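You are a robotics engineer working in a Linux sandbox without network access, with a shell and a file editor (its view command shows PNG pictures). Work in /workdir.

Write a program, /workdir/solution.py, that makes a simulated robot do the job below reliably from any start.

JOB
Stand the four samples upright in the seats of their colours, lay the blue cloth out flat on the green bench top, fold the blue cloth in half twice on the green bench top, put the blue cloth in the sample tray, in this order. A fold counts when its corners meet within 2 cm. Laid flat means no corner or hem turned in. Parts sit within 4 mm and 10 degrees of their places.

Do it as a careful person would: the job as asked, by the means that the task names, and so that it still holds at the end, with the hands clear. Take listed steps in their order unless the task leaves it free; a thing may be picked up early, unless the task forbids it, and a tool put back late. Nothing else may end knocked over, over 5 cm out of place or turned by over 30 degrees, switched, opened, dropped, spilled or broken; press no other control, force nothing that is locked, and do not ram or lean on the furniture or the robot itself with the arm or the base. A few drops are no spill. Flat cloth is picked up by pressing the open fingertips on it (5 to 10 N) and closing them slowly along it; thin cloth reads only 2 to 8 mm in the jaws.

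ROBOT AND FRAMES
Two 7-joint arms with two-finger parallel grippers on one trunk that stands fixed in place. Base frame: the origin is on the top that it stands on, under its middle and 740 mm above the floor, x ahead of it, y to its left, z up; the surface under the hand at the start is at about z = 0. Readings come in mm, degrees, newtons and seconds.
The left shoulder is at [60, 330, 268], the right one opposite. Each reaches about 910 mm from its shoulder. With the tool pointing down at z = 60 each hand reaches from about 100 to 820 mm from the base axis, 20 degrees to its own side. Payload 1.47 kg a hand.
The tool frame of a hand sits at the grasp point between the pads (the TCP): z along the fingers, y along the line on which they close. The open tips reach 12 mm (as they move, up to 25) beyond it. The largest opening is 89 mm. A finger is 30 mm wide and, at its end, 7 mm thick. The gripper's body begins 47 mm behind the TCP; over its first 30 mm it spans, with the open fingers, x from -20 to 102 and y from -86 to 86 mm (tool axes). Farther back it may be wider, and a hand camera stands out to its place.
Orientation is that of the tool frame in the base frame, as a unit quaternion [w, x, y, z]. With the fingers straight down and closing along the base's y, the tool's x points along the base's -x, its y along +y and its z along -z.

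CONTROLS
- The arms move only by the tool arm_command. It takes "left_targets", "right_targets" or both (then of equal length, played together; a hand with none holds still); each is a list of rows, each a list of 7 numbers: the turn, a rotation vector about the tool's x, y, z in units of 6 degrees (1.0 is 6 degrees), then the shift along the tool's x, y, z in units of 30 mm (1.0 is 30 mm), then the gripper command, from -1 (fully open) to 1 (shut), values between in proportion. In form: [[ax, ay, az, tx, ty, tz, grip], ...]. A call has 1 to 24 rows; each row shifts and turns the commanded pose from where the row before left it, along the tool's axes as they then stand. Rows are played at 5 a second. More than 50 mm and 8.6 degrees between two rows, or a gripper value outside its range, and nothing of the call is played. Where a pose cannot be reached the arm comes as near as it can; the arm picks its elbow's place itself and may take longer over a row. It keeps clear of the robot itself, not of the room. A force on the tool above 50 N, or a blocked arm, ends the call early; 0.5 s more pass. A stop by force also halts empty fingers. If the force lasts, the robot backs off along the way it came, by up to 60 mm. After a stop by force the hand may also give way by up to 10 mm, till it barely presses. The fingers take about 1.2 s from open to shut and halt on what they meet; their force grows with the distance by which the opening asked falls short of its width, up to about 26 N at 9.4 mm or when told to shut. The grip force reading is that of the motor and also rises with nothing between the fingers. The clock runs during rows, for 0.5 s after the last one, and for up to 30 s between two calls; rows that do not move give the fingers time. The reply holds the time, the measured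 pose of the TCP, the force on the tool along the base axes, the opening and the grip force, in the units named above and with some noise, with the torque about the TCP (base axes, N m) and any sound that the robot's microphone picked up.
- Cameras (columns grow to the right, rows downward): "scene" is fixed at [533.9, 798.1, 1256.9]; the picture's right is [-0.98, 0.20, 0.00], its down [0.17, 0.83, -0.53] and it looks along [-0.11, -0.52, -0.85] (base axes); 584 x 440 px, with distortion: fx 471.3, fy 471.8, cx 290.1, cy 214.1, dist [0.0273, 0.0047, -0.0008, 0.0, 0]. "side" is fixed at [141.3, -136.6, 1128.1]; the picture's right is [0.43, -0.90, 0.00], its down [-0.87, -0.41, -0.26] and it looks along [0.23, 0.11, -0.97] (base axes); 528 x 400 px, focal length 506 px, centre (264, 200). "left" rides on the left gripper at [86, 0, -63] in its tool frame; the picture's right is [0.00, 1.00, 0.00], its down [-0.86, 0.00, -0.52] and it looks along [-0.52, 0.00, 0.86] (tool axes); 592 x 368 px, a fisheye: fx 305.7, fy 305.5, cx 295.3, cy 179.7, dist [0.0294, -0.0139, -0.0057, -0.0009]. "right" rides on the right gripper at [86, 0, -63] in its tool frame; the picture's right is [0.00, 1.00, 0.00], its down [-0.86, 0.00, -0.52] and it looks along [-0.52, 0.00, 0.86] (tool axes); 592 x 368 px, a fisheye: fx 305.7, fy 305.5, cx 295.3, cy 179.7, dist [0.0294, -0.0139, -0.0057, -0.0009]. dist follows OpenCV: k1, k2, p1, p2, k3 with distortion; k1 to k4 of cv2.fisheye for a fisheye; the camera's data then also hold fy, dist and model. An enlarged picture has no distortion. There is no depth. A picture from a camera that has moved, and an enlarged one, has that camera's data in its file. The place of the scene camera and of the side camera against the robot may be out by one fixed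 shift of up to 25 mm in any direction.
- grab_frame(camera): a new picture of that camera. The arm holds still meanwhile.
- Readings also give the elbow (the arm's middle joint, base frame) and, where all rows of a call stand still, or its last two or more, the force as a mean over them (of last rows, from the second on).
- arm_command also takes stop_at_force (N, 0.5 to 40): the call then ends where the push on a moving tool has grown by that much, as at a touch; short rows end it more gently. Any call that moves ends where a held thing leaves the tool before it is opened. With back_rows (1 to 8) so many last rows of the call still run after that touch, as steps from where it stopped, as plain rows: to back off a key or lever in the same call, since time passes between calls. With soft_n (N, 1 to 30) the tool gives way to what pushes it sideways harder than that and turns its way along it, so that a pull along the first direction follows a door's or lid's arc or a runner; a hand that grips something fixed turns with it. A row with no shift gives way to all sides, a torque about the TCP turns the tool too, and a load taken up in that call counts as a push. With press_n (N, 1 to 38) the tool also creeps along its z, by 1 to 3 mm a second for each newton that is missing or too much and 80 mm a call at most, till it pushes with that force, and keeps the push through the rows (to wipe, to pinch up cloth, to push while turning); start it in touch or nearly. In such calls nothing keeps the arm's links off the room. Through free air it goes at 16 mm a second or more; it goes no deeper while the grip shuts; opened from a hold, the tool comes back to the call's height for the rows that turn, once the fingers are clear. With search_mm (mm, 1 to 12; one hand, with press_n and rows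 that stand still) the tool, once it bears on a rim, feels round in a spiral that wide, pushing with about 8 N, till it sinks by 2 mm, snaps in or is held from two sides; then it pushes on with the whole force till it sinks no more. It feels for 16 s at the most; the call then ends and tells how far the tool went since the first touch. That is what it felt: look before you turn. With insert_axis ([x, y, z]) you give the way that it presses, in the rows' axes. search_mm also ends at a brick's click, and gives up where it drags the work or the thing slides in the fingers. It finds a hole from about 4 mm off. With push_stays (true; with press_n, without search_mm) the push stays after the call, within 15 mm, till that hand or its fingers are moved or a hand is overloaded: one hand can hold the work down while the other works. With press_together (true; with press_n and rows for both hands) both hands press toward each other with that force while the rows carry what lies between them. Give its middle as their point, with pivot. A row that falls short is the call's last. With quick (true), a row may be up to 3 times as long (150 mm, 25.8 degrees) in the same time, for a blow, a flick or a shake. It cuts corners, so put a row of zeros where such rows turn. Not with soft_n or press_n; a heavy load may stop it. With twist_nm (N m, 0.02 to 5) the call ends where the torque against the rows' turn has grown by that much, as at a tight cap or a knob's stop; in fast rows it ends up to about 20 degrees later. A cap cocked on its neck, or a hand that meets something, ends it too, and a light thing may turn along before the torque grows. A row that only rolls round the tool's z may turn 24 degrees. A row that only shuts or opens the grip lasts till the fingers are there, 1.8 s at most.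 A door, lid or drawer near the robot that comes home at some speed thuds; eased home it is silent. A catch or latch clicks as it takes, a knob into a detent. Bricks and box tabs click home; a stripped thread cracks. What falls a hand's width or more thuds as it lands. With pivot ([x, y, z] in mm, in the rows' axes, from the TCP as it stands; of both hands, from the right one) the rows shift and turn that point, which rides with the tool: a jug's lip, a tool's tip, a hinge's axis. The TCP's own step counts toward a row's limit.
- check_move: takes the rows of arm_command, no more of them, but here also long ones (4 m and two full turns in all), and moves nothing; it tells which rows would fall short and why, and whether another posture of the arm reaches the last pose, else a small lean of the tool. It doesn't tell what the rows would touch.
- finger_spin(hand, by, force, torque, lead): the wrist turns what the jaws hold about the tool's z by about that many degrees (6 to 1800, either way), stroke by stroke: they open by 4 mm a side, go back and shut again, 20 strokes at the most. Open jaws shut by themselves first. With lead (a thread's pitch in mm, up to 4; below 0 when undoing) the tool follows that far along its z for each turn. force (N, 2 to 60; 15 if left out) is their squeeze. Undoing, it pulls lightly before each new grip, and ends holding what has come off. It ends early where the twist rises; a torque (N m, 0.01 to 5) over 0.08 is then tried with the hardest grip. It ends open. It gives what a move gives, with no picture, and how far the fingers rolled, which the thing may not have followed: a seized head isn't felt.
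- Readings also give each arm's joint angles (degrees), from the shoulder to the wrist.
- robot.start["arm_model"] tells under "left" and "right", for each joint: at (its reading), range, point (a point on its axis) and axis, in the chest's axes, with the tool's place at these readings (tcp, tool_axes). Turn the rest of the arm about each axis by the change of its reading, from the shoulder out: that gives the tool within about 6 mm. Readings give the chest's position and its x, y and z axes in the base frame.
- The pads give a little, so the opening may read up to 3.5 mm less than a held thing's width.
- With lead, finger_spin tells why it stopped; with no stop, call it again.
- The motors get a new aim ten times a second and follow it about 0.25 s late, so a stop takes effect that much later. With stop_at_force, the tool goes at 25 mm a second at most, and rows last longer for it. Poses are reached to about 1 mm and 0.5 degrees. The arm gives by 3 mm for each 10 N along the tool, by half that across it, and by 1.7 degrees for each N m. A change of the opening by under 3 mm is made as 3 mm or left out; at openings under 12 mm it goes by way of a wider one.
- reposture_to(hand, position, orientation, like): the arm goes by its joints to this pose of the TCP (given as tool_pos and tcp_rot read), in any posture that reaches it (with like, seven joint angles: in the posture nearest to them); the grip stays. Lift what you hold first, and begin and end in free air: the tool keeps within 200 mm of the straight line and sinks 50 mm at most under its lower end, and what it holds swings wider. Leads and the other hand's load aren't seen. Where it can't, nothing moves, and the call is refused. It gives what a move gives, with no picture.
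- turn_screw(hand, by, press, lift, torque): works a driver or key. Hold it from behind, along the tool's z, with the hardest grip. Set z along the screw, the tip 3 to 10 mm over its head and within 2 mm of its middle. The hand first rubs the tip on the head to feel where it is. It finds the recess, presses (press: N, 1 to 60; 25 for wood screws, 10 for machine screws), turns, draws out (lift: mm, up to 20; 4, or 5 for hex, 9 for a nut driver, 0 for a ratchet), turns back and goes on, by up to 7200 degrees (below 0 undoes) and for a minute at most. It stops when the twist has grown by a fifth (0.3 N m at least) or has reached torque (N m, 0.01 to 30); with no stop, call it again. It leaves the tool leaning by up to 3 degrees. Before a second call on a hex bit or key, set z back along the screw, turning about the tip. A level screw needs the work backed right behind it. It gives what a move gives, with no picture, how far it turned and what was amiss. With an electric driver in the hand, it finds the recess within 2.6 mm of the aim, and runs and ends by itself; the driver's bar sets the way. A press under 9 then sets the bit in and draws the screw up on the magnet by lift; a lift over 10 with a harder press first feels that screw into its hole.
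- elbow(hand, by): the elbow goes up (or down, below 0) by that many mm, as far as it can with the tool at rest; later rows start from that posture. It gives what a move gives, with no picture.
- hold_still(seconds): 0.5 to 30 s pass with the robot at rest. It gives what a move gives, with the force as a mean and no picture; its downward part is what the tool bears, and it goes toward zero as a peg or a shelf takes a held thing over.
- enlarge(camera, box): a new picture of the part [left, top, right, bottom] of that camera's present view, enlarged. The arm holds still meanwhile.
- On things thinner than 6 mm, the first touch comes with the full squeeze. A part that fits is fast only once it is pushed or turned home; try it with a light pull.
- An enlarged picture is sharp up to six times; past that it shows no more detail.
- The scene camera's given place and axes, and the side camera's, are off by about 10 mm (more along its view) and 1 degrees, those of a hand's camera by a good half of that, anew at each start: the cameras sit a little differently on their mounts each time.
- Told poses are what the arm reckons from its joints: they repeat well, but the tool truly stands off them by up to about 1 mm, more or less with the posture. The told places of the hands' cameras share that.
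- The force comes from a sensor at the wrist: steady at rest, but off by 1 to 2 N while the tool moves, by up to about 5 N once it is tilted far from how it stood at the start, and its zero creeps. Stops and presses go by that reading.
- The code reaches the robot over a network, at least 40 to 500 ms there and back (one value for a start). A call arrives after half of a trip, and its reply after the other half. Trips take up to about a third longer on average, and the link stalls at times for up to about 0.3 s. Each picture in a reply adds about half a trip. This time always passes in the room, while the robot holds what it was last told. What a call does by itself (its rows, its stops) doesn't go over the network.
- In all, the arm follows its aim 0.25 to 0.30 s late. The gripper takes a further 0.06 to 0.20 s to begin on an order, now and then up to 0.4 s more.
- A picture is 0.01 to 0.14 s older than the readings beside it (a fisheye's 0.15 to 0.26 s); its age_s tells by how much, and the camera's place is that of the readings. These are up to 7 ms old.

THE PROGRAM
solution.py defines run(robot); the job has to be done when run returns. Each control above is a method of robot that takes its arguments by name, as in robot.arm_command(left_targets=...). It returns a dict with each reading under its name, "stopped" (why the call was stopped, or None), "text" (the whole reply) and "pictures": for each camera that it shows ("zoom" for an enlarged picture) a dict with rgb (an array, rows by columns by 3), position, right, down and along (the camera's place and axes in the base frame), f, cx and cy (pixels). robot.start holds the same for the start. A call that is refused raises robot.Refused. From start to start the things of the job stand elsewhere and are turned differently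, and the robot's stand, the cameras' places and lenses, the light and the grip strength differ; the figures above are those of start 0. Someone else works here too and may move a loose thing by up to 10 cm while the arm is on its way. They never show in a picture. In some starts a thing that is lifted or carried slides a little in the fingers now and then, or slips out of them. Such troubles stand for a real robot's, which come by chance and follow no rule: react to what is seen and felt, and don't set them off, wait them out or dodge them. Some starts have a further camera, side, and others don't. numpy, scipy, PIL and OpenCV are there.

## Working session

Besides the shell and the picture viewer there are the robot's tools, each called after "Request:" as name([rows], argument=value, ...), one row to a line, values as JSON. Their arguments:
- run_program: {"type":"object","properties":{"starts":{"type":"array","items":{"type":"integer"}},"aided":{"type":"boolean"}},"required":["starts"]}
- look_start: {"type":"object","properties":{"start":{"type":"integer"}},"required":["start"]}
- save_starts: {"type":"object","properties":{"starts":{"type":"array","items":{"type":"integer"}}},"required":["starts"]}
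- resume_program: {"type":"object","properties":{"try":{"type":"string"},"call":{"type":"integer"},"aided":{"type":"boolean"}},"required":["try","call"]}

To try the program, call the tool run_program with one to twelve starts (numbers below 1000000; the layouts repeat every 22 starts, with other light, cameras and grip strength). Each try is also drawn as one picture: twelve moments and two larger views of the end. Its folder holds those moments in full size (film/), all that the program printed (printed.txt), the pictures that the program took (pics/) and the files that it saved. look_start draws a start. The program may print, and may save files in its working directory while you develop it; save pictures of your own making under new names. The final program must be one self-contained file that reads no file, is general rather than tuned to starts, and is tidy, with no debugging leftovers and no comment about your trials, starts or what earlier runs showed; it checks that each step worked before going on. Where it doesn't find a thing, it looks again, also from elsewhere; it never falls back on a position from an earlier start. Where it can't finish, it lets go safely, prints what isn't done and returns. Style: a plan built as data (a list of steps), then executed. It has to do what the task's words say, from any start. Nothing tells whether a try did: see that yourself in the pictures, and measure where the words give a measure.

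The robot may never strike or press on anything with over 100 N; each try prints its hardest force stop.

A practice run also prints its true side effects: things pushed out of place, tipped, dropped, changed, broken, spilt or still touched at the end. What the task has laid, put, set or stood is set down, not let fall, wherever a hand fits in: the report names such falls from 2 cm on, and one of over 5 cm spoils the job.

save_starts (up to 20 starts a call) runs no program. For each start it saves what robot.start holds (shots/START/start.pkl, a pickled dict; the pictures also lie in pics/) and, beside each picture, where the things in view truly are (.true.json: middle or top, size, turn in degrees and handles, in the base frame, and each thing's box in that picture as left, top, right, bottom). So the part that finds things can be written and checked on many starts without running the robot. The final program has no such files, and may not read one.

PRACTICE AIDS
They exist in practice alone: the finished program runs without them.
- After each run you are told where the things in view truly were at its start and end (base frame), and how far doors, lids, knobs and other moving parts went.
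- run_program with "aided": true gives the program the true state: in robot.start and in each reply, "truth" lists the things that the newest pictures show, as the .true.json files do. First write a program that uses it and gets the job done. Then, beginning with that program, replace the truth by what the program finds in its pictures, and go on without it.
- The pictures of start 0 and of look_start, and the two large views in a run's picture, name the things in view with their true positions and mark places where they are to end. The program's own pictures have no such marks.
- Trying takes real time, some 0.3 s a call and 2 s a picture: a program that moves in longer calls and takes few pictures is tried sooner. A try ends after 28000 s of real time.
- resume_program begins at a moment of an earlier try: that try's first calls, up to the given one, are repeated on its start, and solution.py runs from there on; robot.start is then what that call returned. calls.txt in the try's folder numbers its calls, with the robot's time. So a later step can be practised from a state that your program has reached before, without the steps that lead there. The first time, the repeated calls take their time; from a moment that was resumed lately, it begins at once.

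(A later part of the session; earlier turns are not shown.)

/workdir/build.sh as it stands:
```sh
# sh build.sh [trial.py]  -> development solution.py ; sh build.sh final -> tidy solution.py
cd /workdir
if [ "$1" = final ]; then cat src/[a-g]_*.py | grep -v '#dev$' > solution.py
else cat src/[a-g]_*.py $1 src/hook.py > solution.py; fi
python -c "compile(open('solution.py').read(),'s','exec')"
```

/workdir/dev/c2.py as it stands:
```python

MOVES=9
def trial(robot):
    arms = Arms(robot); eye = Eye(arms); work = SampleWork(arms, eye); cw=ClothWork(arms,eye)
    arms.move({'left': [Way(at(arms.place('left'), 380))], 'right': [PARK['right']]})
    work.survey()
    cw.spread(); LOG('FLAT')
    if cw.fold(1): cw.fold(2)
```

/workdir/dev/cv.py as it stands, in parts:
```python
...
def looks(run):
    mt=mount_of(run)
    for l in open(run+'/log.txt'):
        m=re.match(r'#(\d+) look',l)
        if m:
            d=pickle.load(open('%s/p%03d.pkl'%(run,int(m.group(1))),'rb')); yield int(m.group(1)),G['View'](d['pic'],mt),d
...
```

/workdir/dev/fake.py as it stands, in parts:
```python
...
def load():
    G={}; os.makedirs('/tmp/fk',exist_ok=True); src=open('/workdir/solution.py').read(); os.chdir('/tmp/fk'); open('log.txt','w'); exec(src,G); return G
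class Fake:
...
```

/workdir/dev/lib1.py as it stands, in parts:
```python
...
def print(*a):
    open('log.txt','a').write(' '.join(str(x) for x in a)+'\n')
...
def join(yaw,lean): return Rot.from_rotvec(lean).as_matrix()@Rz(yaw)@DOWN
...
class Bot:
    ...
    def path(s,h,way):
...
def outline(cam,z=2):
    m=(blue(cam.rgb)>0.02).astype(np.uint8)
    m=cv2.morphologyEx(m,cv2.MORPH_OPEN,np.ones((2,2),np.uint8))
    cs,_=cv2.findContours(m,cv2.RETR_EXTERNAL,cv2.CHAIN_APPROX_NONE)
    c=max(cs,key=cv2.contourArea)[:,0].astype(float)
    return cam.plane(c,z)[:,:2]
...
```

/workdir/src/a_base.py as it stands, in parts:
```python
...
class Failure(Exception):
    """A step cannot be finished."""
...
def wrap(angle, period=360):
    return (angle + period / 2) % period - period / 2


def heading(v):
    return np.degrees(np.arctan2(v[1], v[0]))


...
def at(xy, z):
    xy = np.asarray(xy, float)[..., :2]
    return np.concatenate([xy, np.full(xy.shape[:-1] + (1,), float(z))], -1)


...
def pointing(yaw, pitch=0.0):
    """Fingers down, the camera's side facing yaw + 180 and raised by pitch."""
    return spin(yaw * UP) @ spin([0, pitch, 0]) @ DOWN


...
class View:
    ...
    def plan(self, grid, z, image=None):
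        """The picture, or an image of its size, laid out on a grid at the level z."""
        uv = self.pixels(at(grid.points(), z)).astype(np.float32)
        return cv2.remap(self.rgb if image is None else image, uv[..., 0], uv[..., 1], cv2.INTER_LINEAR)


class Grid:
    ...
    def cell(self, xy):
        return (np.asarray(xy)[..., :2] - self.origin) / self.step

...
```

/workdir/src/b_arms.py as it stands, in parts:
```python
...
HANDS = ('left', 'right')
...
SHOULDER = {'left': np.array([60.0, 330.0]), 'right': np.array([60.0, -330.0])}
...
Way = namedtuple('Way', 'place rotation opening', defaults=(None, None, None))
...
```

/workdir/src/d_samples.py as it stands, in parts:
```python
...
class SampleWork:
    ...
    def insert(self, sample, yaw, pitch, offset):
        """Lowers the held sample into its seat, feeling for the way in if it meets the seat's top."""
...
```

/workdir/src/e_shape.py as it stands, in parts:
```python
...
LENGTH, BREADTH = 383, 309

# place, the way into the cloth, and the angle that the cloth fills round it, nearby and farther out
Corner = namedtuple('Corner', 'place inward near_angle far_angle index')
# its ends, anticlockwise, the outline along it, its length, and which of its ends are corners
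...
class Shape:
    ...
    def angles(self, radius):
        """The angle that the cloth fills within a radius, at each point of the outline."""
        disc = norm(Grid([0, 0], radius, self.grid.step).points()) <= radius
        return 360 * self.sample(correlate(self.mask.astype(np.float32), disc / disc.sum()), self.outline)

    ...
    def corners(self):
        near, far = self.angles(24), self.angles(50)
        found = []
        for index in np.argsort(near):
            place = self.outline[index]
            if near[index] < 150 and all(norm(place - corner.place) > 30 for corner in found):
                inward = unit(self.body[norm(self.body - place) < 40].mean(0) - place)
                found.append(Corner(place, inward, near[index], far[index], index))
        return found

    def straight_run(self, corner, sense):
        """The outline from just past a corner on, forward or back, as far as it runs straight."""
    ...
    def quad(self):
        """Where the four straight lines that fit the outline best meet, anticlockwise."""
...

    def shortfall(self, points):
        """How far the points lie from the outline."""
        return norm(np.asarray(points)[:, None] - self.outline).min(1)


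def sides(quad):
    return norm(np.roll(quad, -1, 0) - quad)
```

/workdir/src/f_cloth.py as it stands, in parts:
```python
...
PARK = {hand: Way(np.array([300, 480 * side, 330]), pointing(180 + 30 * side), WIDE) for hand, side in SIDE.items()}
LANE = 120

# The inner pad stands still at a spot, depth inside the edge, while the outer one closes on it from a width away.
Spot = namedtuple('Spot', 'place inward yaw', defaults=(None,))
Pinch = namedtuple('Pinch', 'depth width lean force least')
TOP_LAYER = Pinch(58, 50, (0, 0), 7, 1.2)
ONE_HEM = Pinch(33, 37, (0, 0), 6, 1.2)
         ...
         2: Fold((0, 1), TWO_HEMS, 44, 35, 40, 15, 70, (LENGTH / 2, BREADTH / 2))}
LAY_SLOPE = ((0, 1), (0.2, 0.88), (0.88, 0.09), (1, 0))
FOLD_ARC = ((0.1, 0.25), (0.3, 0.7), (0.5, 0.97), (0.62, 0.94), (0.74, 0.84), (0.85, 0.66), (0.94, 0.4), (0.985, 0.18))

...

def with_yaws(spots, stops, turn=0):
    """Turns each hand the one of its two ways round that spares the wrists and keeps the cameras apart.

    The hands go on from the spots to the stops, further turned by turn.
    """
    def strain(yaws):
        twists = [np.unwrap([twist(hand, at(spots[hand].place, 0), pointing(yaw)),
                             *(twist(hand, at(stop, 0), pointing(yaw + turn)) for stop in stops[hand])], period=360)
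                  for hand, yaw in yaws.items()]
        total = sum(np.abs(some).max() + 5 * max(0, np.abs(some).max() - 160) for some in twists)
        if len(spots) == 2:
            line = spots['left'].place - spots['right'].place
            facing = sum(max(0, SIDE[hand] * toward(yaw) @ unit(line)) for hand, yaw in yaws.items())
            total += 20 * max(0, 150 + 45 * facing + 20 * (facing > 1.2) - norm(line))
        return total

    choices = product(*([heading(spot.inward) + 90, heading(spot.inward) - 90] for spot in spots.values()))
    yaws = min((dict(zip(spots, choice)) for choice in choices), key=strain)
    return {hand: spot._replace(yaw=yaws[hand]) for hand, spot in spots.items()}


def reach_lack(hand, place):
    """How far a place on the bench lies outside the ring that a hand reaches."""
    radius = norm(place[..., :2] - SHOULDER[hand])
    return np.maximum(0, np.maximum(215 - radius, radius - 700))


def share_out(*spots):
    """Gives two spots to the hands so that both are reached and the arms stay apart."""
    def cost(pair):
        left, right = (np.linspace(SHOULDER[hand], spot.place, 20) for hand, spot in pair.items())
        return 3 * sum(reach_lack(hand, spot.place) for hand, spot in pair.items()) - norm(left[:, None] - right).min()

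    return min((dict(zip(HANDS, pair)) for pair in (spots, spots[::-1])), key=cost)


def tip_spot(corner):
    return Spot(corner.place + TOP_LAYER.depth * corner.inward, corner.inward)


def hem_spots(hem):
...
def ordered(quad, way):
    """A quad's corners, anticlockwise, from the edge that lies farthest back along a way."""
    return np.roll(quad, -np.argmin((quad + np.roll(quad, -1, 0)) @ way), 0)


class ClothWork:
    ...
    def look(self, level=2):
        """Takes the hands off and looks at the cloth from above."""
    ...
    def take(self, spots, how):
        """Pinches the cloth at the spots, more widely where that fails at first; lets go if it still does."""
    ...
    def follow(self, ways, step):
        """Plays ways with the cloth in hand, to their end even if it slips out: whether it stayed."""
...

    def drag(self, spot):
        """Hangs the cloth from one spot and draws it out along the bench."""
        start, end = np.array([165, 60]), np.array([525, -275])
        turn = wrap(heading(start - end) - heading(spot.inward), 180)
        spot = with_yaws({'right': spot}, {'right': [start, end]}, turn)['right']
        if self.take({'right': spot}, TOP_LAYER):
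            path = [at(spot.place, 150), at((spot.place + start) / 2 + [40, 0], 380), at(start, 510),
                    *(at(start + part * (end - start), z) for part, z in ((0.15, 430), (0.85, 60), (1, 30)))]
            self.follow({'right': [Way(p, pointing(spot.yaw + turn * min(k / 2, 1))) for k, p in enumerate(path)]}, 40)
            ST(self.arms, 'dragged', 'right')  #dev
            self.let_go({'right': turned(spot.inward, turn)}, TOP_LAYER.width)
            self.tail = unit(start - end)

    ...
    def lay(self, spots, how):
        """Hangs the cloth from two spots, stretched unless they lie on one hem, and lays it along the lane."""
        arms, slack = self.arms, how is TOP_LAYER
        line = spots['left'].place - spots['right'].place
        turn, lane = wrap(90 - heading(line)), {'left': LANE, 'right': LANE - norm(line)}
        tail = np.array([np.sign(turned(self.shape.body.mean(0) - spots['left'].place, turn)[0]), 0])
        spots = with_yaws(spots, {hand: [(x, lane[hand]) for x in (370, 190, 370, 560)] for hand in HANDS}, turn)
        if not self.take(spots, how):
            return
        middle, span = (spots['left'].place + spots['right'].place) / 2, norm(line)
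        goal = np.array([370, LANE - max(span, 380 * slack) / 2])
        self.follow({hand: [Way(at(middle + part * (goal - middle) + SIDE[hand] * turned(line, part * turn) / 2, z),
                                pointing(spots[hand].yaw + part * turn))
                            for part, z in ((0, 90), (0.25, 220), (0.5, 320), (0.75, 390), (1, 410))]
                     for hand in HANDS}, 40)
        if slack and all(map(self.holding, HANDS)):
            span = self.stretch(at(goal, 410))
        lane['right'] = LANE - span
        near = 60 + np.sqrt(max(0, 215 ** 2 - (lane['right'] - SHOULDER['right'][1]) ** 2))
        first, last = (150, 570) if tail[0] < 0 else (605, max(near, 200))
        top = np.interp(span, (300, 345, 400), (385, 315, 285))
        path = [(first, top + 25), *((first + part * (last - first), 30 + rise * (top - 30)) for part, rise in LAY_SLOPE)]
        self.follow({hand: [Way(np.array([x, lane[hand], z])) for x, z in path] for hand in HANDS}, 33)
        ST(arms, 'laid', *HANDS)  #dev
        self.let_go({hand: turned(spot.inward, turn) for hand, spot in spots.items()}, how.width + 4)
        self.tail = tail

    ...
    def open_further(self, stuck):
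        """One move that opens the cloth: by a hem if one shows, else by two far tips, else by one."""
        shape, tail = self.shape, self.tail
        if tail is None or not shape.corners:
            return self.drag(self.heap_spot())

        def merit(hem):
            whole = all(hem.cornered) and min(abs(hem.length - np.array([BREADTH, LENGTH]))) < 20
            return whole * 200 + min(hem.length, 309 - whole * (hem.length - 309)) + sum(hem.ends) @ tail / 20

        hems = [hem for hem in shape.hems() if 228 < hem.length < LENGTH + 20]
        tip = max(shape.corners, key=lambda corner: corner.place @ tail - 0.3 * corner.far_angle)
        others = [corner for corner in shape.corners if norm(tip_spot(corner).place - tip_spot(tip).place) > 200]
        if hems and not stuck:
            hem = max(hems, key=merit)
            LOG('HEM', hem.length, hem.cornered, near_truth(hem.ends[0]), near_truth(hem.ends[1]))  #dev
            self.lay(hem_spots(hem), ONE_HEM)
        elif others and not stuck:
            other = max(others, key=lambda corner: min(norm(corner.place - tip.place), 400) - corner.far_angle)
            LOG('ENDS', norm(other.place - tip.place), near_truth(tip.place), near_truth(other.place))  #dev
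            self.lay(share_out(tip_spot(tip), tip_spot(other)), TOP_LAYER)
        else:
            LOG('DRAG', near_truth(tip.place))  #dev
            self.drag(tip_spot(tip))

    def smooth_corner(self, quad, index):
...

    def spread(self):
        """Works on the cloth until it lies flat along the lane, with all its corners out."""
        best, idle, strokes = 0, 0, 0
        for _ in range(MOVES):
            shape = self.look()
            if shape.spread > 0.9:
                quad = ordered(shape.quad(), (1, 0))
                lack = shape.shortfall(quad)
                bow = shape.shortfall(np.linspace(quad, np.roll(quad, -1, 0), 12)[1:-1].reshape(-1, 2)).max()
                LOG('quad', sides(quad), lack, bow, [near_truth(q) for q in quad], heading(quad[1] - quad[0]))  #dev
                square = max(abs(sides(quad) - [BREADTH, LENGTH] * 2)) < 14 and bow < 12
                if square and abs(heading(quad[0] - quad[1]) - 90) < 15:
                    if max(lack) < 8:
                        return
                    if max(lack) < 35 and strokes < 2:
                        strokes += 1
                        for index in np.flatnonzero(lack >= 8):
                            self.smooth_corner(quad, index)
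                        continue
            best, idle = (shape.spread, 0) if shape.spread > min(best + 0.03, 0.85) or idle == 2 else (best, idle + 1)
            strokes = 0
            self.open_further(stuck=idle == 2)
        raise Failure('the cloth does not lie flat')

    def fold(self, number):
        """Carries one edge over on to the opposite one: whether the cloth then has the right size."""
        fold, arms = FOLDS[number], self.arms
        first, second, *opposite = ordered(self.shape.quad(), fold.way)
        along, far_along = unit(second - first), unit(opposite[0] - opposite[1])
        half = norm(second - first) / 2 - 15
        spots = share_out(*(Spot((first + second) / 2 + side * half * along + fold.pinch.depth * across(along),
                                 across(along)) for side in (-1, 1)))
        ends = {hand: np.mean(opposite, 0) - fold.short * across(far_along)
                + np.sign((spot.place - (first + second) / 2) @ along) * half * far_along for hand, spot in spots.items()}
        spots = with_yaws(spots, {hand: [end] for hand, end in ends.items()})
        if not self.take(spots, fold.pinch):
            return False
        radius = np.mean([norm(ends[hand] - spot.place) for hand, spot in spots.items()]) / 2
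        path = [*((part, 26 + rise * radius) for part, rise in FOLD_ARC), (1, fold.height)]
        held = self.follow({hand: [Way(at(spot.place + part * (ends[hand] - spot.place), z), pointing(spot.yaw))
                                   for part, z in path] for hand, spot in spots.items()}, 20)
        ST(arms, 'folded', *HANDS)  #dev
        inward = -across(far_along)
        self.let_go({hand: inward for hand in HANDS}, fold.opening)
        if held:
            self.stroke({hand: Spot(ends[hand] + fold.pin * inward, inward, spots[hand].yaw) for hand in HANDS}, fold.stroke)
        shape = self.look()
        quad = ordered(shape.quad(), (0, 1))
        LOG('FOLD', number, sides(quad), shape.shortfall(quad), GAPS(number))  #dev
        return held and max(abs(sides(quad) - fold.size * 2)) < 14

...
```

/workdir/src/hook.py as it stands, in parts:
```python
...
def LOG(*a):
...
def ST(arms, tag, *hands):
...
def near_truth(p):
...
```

View /workdir/v/m.png

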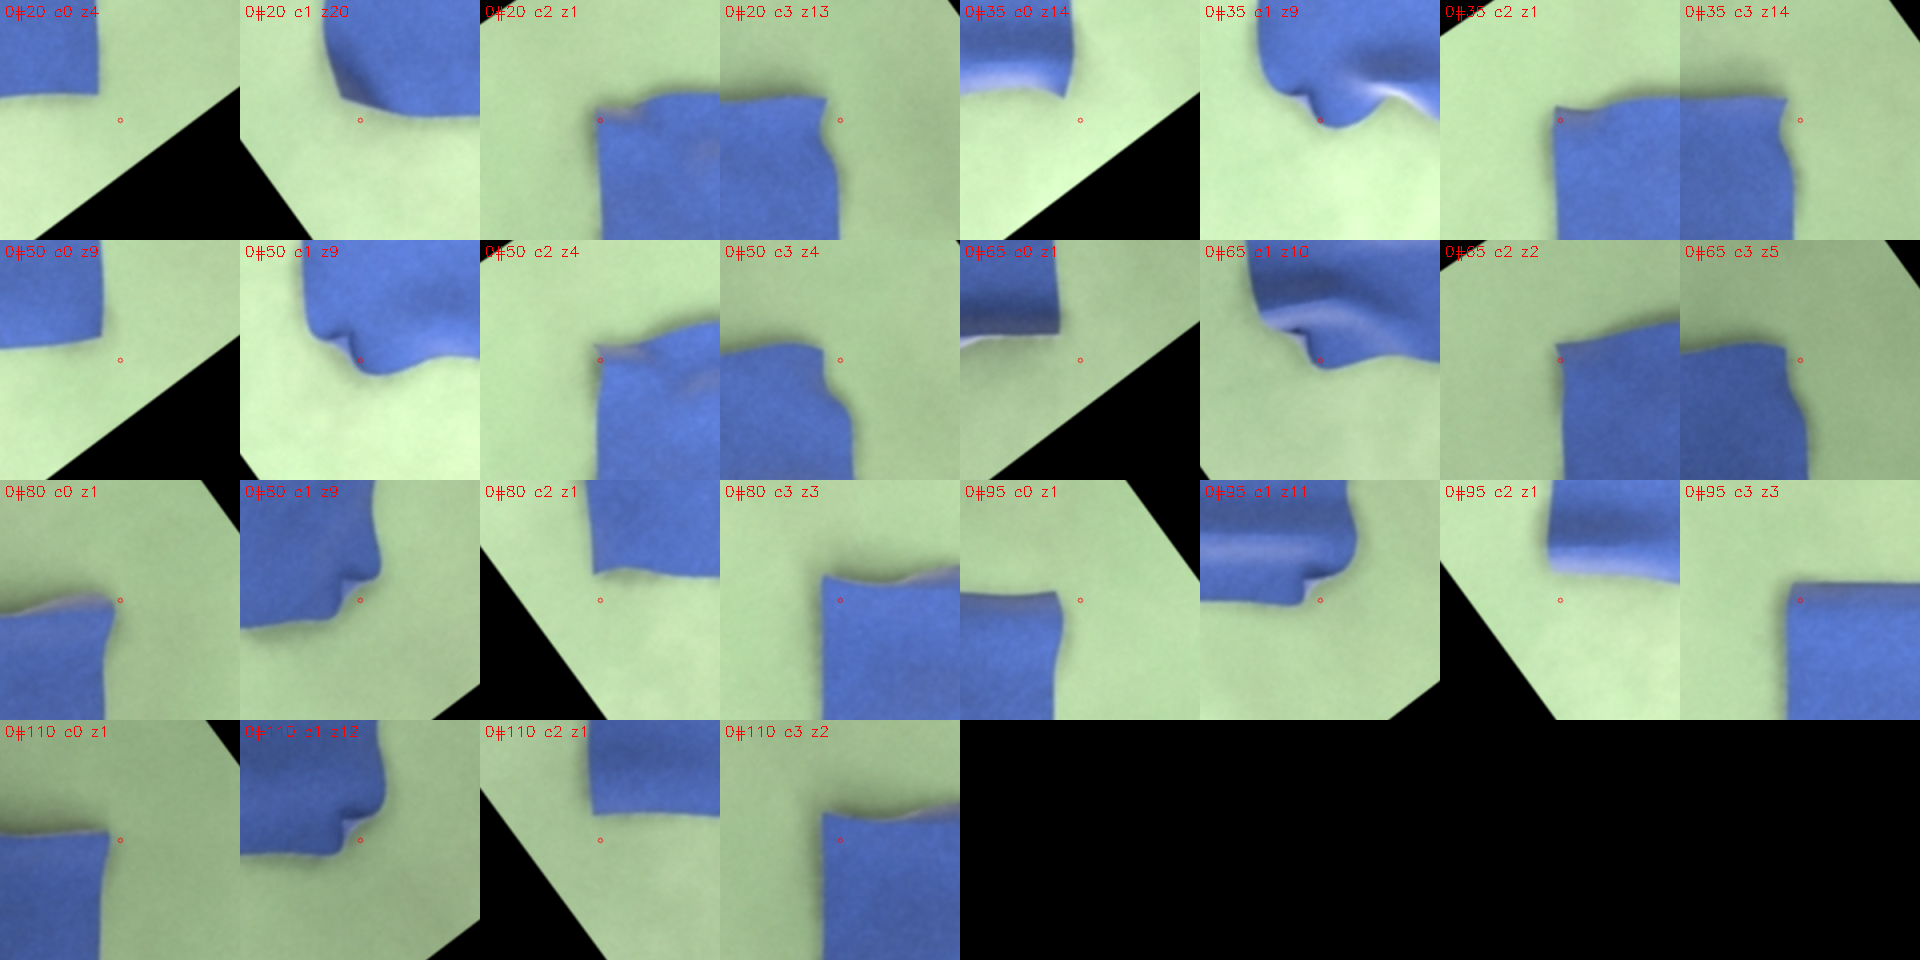

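```bash
cd /workdir && cat > /tmp/a.py <<'E'
import sys; sys.path.insert(0,'/workdir/dev'); from cv import *
norm=G['norm']
for n,v,d in looks('runs/041_start0'):
    S=G['Shape'](v); q=S.quad(); C=np.array(d['truth']['blue cloth']['own_corners'])
    out=[]
    A={r:S.angles(r) for r in(15,24,35)}
    for c in C:
        k=norm(q-c[:2]).argmin(); near=norm(S.outline-q[k])<30
        out.append('%4.1f|%3d %3d %3d z%2d'%(S.shortfall(q)[k],*[A[r][near].min() for r in A],c[2]))
    print(n,'  '.join(out))
E
python /tmp/a.py
```

```text
5  4.0|111 103  99 z 4   6.6|138 131 125 z19   5.0|101  98  97 z 1   5.8|109 102 100 z12
20  5.5|110 101  96 z 4   7.8|143 136 129 z20   4.1|113 109 107 z 1   6.7|103 100 101 z13
35  4.9|101  97  94 z14  13.4|143 133 126 z 9   5.3|106 104 103 z 1   3.6| 95  96  98 z14
50  4.6|121 113 107 z 9  10.2|141 138 132 z 9   7.0|111 112 112 z 4  10.3|115 115 114 z 4
65 15.7|102  98  96 z 1  16.1|134 130 130 z10   5.3|101 101 103 z 2   5.6|118 112 108 z 5
80  1.7|113  98  89 z 1  14.4|132 128 127 z 9   4.4|101 101 101 z 1  10.1| 93  88  88 z 3
95  3.4|115 105  98 z 1  11.2|139 134 128 z11   7.0|116 108 102 z 1   4.5|119 109 104 z 3
110  9.4|109  96  91 z 1  12.2|138 137 131 z12   2.8|115 105 101 z 1  10.4| 98  93  92 z 2
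```

```bash
cd /workdir && python - <<'E'
s=open('src/f_cloth.py').read()
def sub(a,b,new):
    global s
    i=s.index(a); j=s.index(b,i); s=s[:i]+new+s[j:]
s=s.replace("LANE = 120\n","LANE = 120\nMOVES = 10\n")
s=s.replace("TOP_LAYER = Pinch(58, 50, (0, 0), 7, 1.2)","TOP_LAYER = Pinch(48, 42, (0, 0), 7, 1.2)")
sub("def share_out(","def tip_spot(",'''def hardship(pair):
    """How badly two spots lie for the hands: out of their reach, or with the arms close together."""
    left, right = (np.linspace(SHOULDER[hand], spot.place, 20) for hand, spot in pair.items())
    cramped = max(0, 200 - norm(left[:, None] - right).min())
    return 3 * sum(reach_lack(hand, spot.place) for hand, spot in pair.items()) + cramped


def share_out(*spots):
    return min((dict(zip(HANDS, pair)) for pair in (spots, spots[::-1])), key=hardship)


''')
sub("        start, end = np.array([165, 60])","            ST(self.arms, 'dragged'",'''        start, end = np.array([175, 95]), np.array([570, -280])
        turn = wrap(heading(start - end) - heading(spot.inward), 180)
        spot = with_yaws({'right': spot}, {'right': [start, end]}, turn)['right']
        if self.take({'right': spot}, TOP_LAYER):
            path = [at(spot.place, 150), at((spot.place + start) / 2 + [40, 0], 380), *laying(start, end, 465)]
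            self.follow({'right': [Way(p, pointing(spot.yaw + turn * min(k / 2, 1))) for k, p in enumerate(path)]}, 40)
''')
sub("        near = 60 + np.sqrt","        ST(arms, 'laid'",'''        near = 80 + np.sqrt(max(0, 212 ** 2 - (lane['right'] - SHOULDER['right'][1]) ** 2))
        first, last = (150, 570) if tail[0] < 0 else (605, max(near, 200))
        top = np.interp(span, (300, 345, 400), (385, 315, 290))
        self.follow({hand: [Way(p) for p in laying((first, y), (last, y), top)] for hand, y in lane.items()}, 33)
''')
s=s.replace("        spots = with_yaws(spots, {hand: [(x, lane","        tail[0] = -1 if slack else tail[0]\n        spots = with_yaws(spots, {hand: [(x, lane")
s=s.replace("LAY_SLOPE = ((0, 1), (0.2, 0.88), (0.88, 0.09), (1, 0))\n","")
s=s.replace("def with_yaws(",'''def laying(start, end, top):
    """The path that lays a hanging cloth down: gentle enough for its lower edge to trail and not tuck under."""
    return [at(np.add(start, part * np.subtract(end, start)), 30 + rise * (top - 30))
            for part, rise in ((0, 1.07), (0, 1), (0.2, 0.88), (0.88, 0.09), (1, 0))]


def with_yaws(''')
sub("        def merit(hem):","        hems = [hem",'''        def merit(hem):
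            whole = all(hem.cornered) and min(abs(hem.length - np.array([BREADTH, LENGTH]))) < 22
            size = 500 - 60 * (hem.length > 345) if whole else min(hem.length, BREADTH)
            return size + sum(hem.ends) @ tail / 20 - whole * max(shape.bluntness(hem.ends)) - hardship(hem_spots(hem))

''')
sub("    def spread(self):","    def fold(self",'''    def spread(self):
        """Works on the cloth until it lies flat along the lane, with all its corners out."""
        best, idle, rounds = 0, 0, 0
        for _ in range(MOVES):
            shape = self.look()
            if shape.spread > 0.9:
                quad = ordered(shape.quad(), (1, 0))
                lack, blunt = shape.shortfall(quad), shape.bluntness(quad)
                bow = shape.shortfall(np.linspace(quad, np.roll(quad, -1, 0), 12)[1:-1].reshape(-1, 2)).max()
                LOG('quad', sides(quad), lack, blunt, bow, [near_truth(q) for q in quad], heading(quad[1] - quad[0]))  #dev
                square = max(abs(sides(quad) - [BREADTH, LENGTH] * 2)) < 16 and bow < 14 and max(lack) < 35
                if square and abs(heading(quad[0] - quad[1]) - 90) < 15:
                    rounds += 1
                    if not blunt.any() or rounds > 3 and max(lack[blunt > 0]) < 16:
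                        return
                    if rounds % 2:
                        for index in np.flatnonzero(blunt):
                            self.smooth_corner(quad, index)
                        continue
            best, idle = (shape.spread, 0) if shape.spread > min(best + 0.03, 0.9) or idle == 3 else (best, idle + 1)
            self.open_further(stuck=idle == 3)
        raise Failure('the cloth does not lie flat')

''')
open('src/f_cloth.py','w').write(s)
s=open('src/e_shape.py').read()
s=s.replace('''    def shortfall(self''','''    def bluntness(self, points):
        """By how many degrees the outline near each point is blunter than a corner that lies out."""
        angles, distances = self.angles(24), norm(np.asarray(points)[:, None] - self.outline)
        return np.array([max(0, angles[some < max(30, some.min() + 5)].min() - 122) for some in distances])

    def shortfall(self''')
open('src/e_shape.py','w').write(s)
E
sed -i '/^MOVES=9/d' dev/c2.py; sh build.sh dev/c2.py
cat > /tmp/a.py <<'E'
import sys; sys.path.insert(0,'/workdir/dev'); from cv import *
norm=G['norm']
for n,v,d in looks('runs/040_start1'):
    if n!=170: continue
    S=G['Shape'](v)
    for c in S.corners:
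        runs=[S.straight_run(c,s) for s in(1,-1)]
        ways=[G['unit'](r[:70][-1]-r[0]) for r in runs]
        print(c.place,c.near_angle,[norm(r[-1]-r[0]) for r in runs],G['wrap'](G['heading'](ways[1])-G['heading'](ways[0])))
E
python /tmp/a.py
```

```text
[ 232.5 -235. ] 107.50313 [np.float64(30.777426793024787), np.float64(345.38131101725816)] 136.34284715745287
[246.  153.5] 110.66499 [np.float64(12.36931687685298), np.float64(204.18741391182758)] 126.58133712220035
[217.5 131. ] 114.73023 [np.float64(59.340121334557445), np.float64(13.82931668593933)] 123.2543665747121
[ 268.5 -280. ] 133.24968 [np.float64(44.31986010808247), np.float64(24.41823089414956)] 66.47293605257903
```

```bash
cd /workdir && cat > /tmp/a.py <<'E'
import sys; sys.path.insert(0,'/workdir/dev'); from cv import *
norm=G['norm']
for n,v,d in looks('runs/040_start1'):
    if n!=170: continue
    S=G['Shape'](v)
    a=v.plan(S.grid,2)[:,:,::-1].copy()
    cv2.polylines(a,[S.grid.cell(S.outline).astype(np.int32)],True,(0,0,255),1)
    for c in S.corners: cv2.circle(a,tuple(S.grid.cell(c.place).astype(int)),4,(0,255,255),1)
    cv2.imwrite('v/m.png',cv2.resize(a,None,fx=1.5,fy=1.5)); print(np.sort(S.angles(24))[:5],len(S.corners))
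    print([(c.place,c.near_angle) for c in S.corners])
E
python /tmp/a.py
```

```text
[107.50313  110.66499  112.47177  112.923454 113.82684 ] 4
[(array([ 232.5, -235. ]), np.float32(107.50313)), (array([246. , 153.5]), np.float32(110.66499)), (array([217.5, 131. ]), np.float32(114.73023)), (array([ 268.5, -280. ]), np.float32(133.24968))]
```

View /workdir/v/m.png

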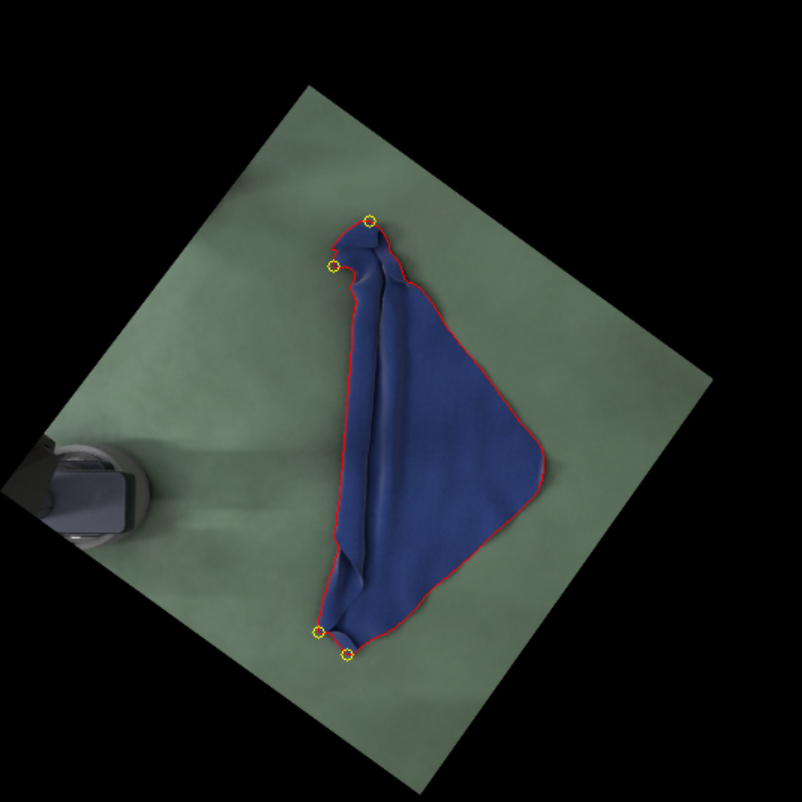

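```bash
cd /workdir && python - <<'E'
s=open('src/e_shape.py').read()
s=s.replace('''        near, far = self.angles(24), self.angles(50)
        found = []
        for index in np.argsort(near):
            place = self.outline[index]
            if near[index] < 150 and all(''','''        near, far = self.angles(24), self.angles(50)
        found = []
        for index in np.argsort(near + far / 2):
            place = self.outline[index]
            if near[index] + far[index] / 2 < 228 and all(''')
s=s.replace("found.append(Corner(place, inward, near[index], far[index], index))","found.append(Corner(place, inward, far[index], index))")
s=s.replace("""# place, the way into the cloth, and the angle that the cloth fills round it, nearby and farther out
Corner = namedtuple('Corner', 'place inward near_angle far_angle index')""","""# its place, the way into the cloth, the angle that the cloth fills round it, and its index in the outline
Corner = namedtuple('Corner', 'place inward angle index')""")
open('src/e_shape.py','w').write(s)
E
sed -i 's/corner.far_angle/corner.angle/g' src/f_cloth.py; sh build.sh dev/c2.py
cat > /tmp/a.py <<'E'
import sys; sys.path.insert(0,'/workdir/dev'); from fake import *; import cv
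G=load()
for run in sorted(glob.glob('/workdir/runs/040_*'))+['/workdir/runs/041_start0']:
    for n,v,d in cv.looks(run):
        f=Fake(); f.G=G; f.thick=2.4; a=G['Arms'](f); cw=G['ClothWork'](a,None); cw.shape=G['Shape'](v); cw.tail=np.array([1,0]); G['_S']['truth']=d['truth']; G['_S']['n']=n
        cw.open_further(False)
E
python /tmp/a.py; grep -E 'HEM|ENDS|DRAG' /tmp/fk/log.txt | tr '\n' ';'
```

```text
#22 DRAG 1@3;#43 DRAG 1@132;#57 HEM 341 (False,True) 1@114 2@102;#87 HEM 390 (True,True) 3@4 0@4;#101 HEM 390 (True,True) 1@50 2@13;#116 ENDS 339 2@91 1@53;#132 ENDS 377 1@44 3@6;#146 ENDS 402 2@45 0@5;#170 ENDS 293 1@18 2@25;#22 DRAG 0@66;#36 DRAG 0@130;#64 ENDS 350 2@64 1@43;#79 DRAG 3@111;#101 ENDS 368 0@16 2@26;#116 ENDS 240 3@131 2@6;#131 ENDS 397 0@13 2@31;#145 ENDS 405 0@32 2@23;#160 ENDS 376 0@50 2@35;#22 DRAG 1@32;#36 DRAG 1@121;#50 ENDS 433 2@31 0@3;#65 ENDS 443 0@4 2@32;#80 ENDS 453 0@5 2@10;#95 ENDS 439 0@10 2@10;#110 ENDS 352 3@59 1@57;#125 ENDS 381 1@102 3@27;#148 ENDS 338 3@59 1@37;#22 DRAG 2@63;#36 DRAG 1@108;#50 ENDS 405 3@49 1@4;#65 HEM 327 (False,True) 3@39 0@2;#79 ENDS 436 0@7 2@2;#93 HEM 252 (False,True) 3@79 0@2;#110 HEM 237 (True,False) 0@2 1@64;#125 HEM 375 (True,True) 3@11 0@6;#139 HEM 382 (True,True) 3@14 0@6;#5 HEM 302 (True,True) 3@10 2@8;#20 HEM 299 (True,True) 3@9 2@9;#35 HEM 305 (True,True) 3@10 2@7;#50 HEM 297 (True,True) 3@8 2@8;#65 HEM 304 (True,True) 3@8 2@8;#80 HEM 290 (True,True) 3@6 2@11;#95 HEM 295 (True,True) 3@6 2@13;#110 HEM 288 (True,True) 3@8 2@13;
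```

Request:
run_program(starts=[1,3,4,7], aided=true)

```text
start 1: the program ran to its end; ended at 413 s after 218 calls; force stops 0; side effects: none; picture: runs/042_start1/film.png
truly, at the start (base frame, mm): green handle middle [107.0, 534.0, 30.0], turned -170.0 degrees; red runner middle [96.0, 629.0, 20.0], turned -171.0 degrees; brass ferrule middle [184.0, 648.0, 27.0], turned -170.0 degrees; black end cap middle [195.0, 554.0, 16.0], turned -170.0 degrees; blue cloth middle [177.0, -124.0, 20.0], its own corners [[197.0, -102.0, 3.0], [241.0, -237.0, 3.0], [203.0, -192.0, 41.0], [73.0, 0.0, 1.0]], 28% lying open; green bench top top [345.0, 195.0, 0.0], turned -90.0 degrees; sample tray top [151.0, 572.0, 4.0], turned -170.0 degrees; sample tray middle [146.0, 602.0, 14.0], turned -170.0 degrees
truly, at the end (base frame, mm): green handle middle [107.0, 534.0, 30.0], turned -170.0 degrees; red runner middle [96.0, 629.0, 20.0], turned -171.0 degrees; brass ferrule middle [184.0, 648.0, 27.0], turned -170.0 degrees; black end cap middle [195.0, 554.0, 16.0], turned -170.0 degrees; blue cloth middle [328.0, -49.0, 4.0], its own corners [[464.0, 129.0, 19.0], [180.0, 129.0, 1.0], [236.0, -107.0, 1.0], [418.0, -161.0, 1.0]], 79% lying open; green bench top top [345.0, 195.0, 0.0], turned -90.0 degrees; sample tray top [151.0, 572.0, 4.0], turned -170.0 degrees

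start 3: the program ran to its end; ended at 340 s after 161 calls; force stops 0; side effects: none; picture: runs/042_start3/film.png
truly, at the start (base frame, mm): green handle middle [58.0, 554.0, 30.0], turned -161.0 degrees; red runner middle [31.0, 646.0, 20.0], turned -161.0 degrees; brass ferrule middle [114.0, 680.0, 27.0], turned -161.0 degrees; black end cap middle [141.0, 589.0, 16.0], turned -161.0 degrees; blue cloth middle [171.0, -41.0, 23.0], its own corners [[192.0, -47.0, 9.0], [187.0, -146.0, 29.0], [211.0, -95.0, 53.0], [71.0, 73.0, 2.0]], 23% lying open; green bench top top [295.0, 245.0, 0.0], turned -90.0 degrees; sample tray top [95.0, 599.0, 4.0], turned -161.0 degrees; sample tray middle [85.0, 627.0, 14.0], turned -161.0 degrees
truly, at the end (base frame, mm): green handle middle [58.0, 554.0, 30.0], turned -161.0 degrees; red runner middle [31.0, 646.0, 20.0], turned -161.0 degrees; brass ferrule middle [114.0, 680.0, 27.0], turned -161.0 degrees; black end cap middle [141.0, 589.0, 16.0], turned -161.0 degrees; blue cloth middle [483.0, 61.0, 4.0], its own corners [[592.0, 107.0, 1.0], [578.0, 128.0, 1.0], [560.0, 112.0, 15.0], [538.0, 120.0, 1.0]], 27% lying open; green bench top top [295.0, 245.0, 0.0], turned -90.0 degrees; sample tray top [95.0, 599.0, 4.0], turned -161.0 degrees

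start 4: the program ran to its end; ended at 412 s after 174 calls; force stops 1, the hardest at 83 N; side effects: none; picture: runs/042_start4/film.png
truly, at the start (base frame, mm): green handle middle [290.0, 652.0, 30.0], turned -87.0 degrees; red runner middle [195.0, 651.0, 20.0], turned -87.0 degrees; brass ferrule middle [184.0, 741.0, 27.0], turned -87.0 degrees; black end cap middle [280.0, 741.0, 16.0], turned -87.0 degrees; blue cloth middle [133.0, -165.0, 22.0], its own corners [[142.0, -166.0, 1.0], [189.0, -252.0, 28.0], [119.0, -257.0, 1.0], [19.0, -88.0, 1.0]], 26% lying open; green bench top top [295.0, 245.0, 0.0], turned -90.0 degrees; sample tray top [257.0, 700.0, 4.0], turned -87.0 degrees; sample tray middle [227.0, 698.0, 14.0], turned -87.0 degrees
truly, at the end (base frame, mm): green handle middle [290.0, 652.0, 30.0], turned -87.0 degrees; red runner middle [195.0, 651.0, 20.0], turned -87.0 degrees; brass ferrule middle [184.0, 741.0, 27.0], turned -87.0 degrees; black end cap middle [280.0, 741.0, 16.0], turned -87.0 degrees; blue cloth middle [467.0, 73.0, 3.0], its own corners [[567.0, 143.0, 8.0], [562.0, 123.0, 1.0], [568.0, 127.0, 1.0], [565.0, 145.0, 1.0]], 27% lying open; green bench top top [295.0, 245.0, 0.0], turned -90.0 degrees; sample tray top [257.0, 700.0, 4.0], turned -87.0 degrees

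start 7: the program ran to its end; ended at 385 s after 170 calls; force stops 0; side effects: none; picture: runs/042_start7/film.png
truly, at the start (base frame, mm): green handle middle [239.0, 626.0, 30.0], turned -5.0 degrees; red runner middle [226.0, 532.0, 20.0], turned -5.0 degrees; brass ferrule middle [136.0, 535.0, 27.0], turned -5.0 degrees; black end cap middle [149.0, 629.0, 16.0], turned -5.0 degrees; blue cloth middle [164.0, -154.0, 19.0], its own corners [[159.0, -167.0, 1.0], [194.0, -268.0, 13.0], [179.0, -233.0, 1.0], [24.0, -58.0, 1.0]], 29% lying open; green bench top top [345.0, 195.0, 0.0], turned -90.0 degrees; sample tray top [187.0, 601.0, 4.0], turned -5.0 degrees; sample tray middle [184.0, 571.0, 14.0], turned -5.0 degrees
truly, at the end (base frame, mm): green handle middle [239.0, 626.0, 30.0], turned -5.0 degrees; red runner middle [226.0, 532.0, 20.0], turned -5.0 degrees; brass ferrule middle [136.0, 535.0, 27.0], turned -5.0 degrees; black end cap middle [149.0, 629.0, 16.0], turned -5.0 degrees; blue cloth middle [436.0, 27.0, 2.0], its own corners [[631.0, -130.0, 1.0], [629.0, 172.0, 1.0], [242.0, 183.0, 6.0], [251.0, -112.0, 31.0]], 96% lying open; green bench top top [345.0, 195.0, 0.0], turned -90.0 degrees; sample tray top [187.0, 601.0, 4.0], turned -5.0 degrees
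```

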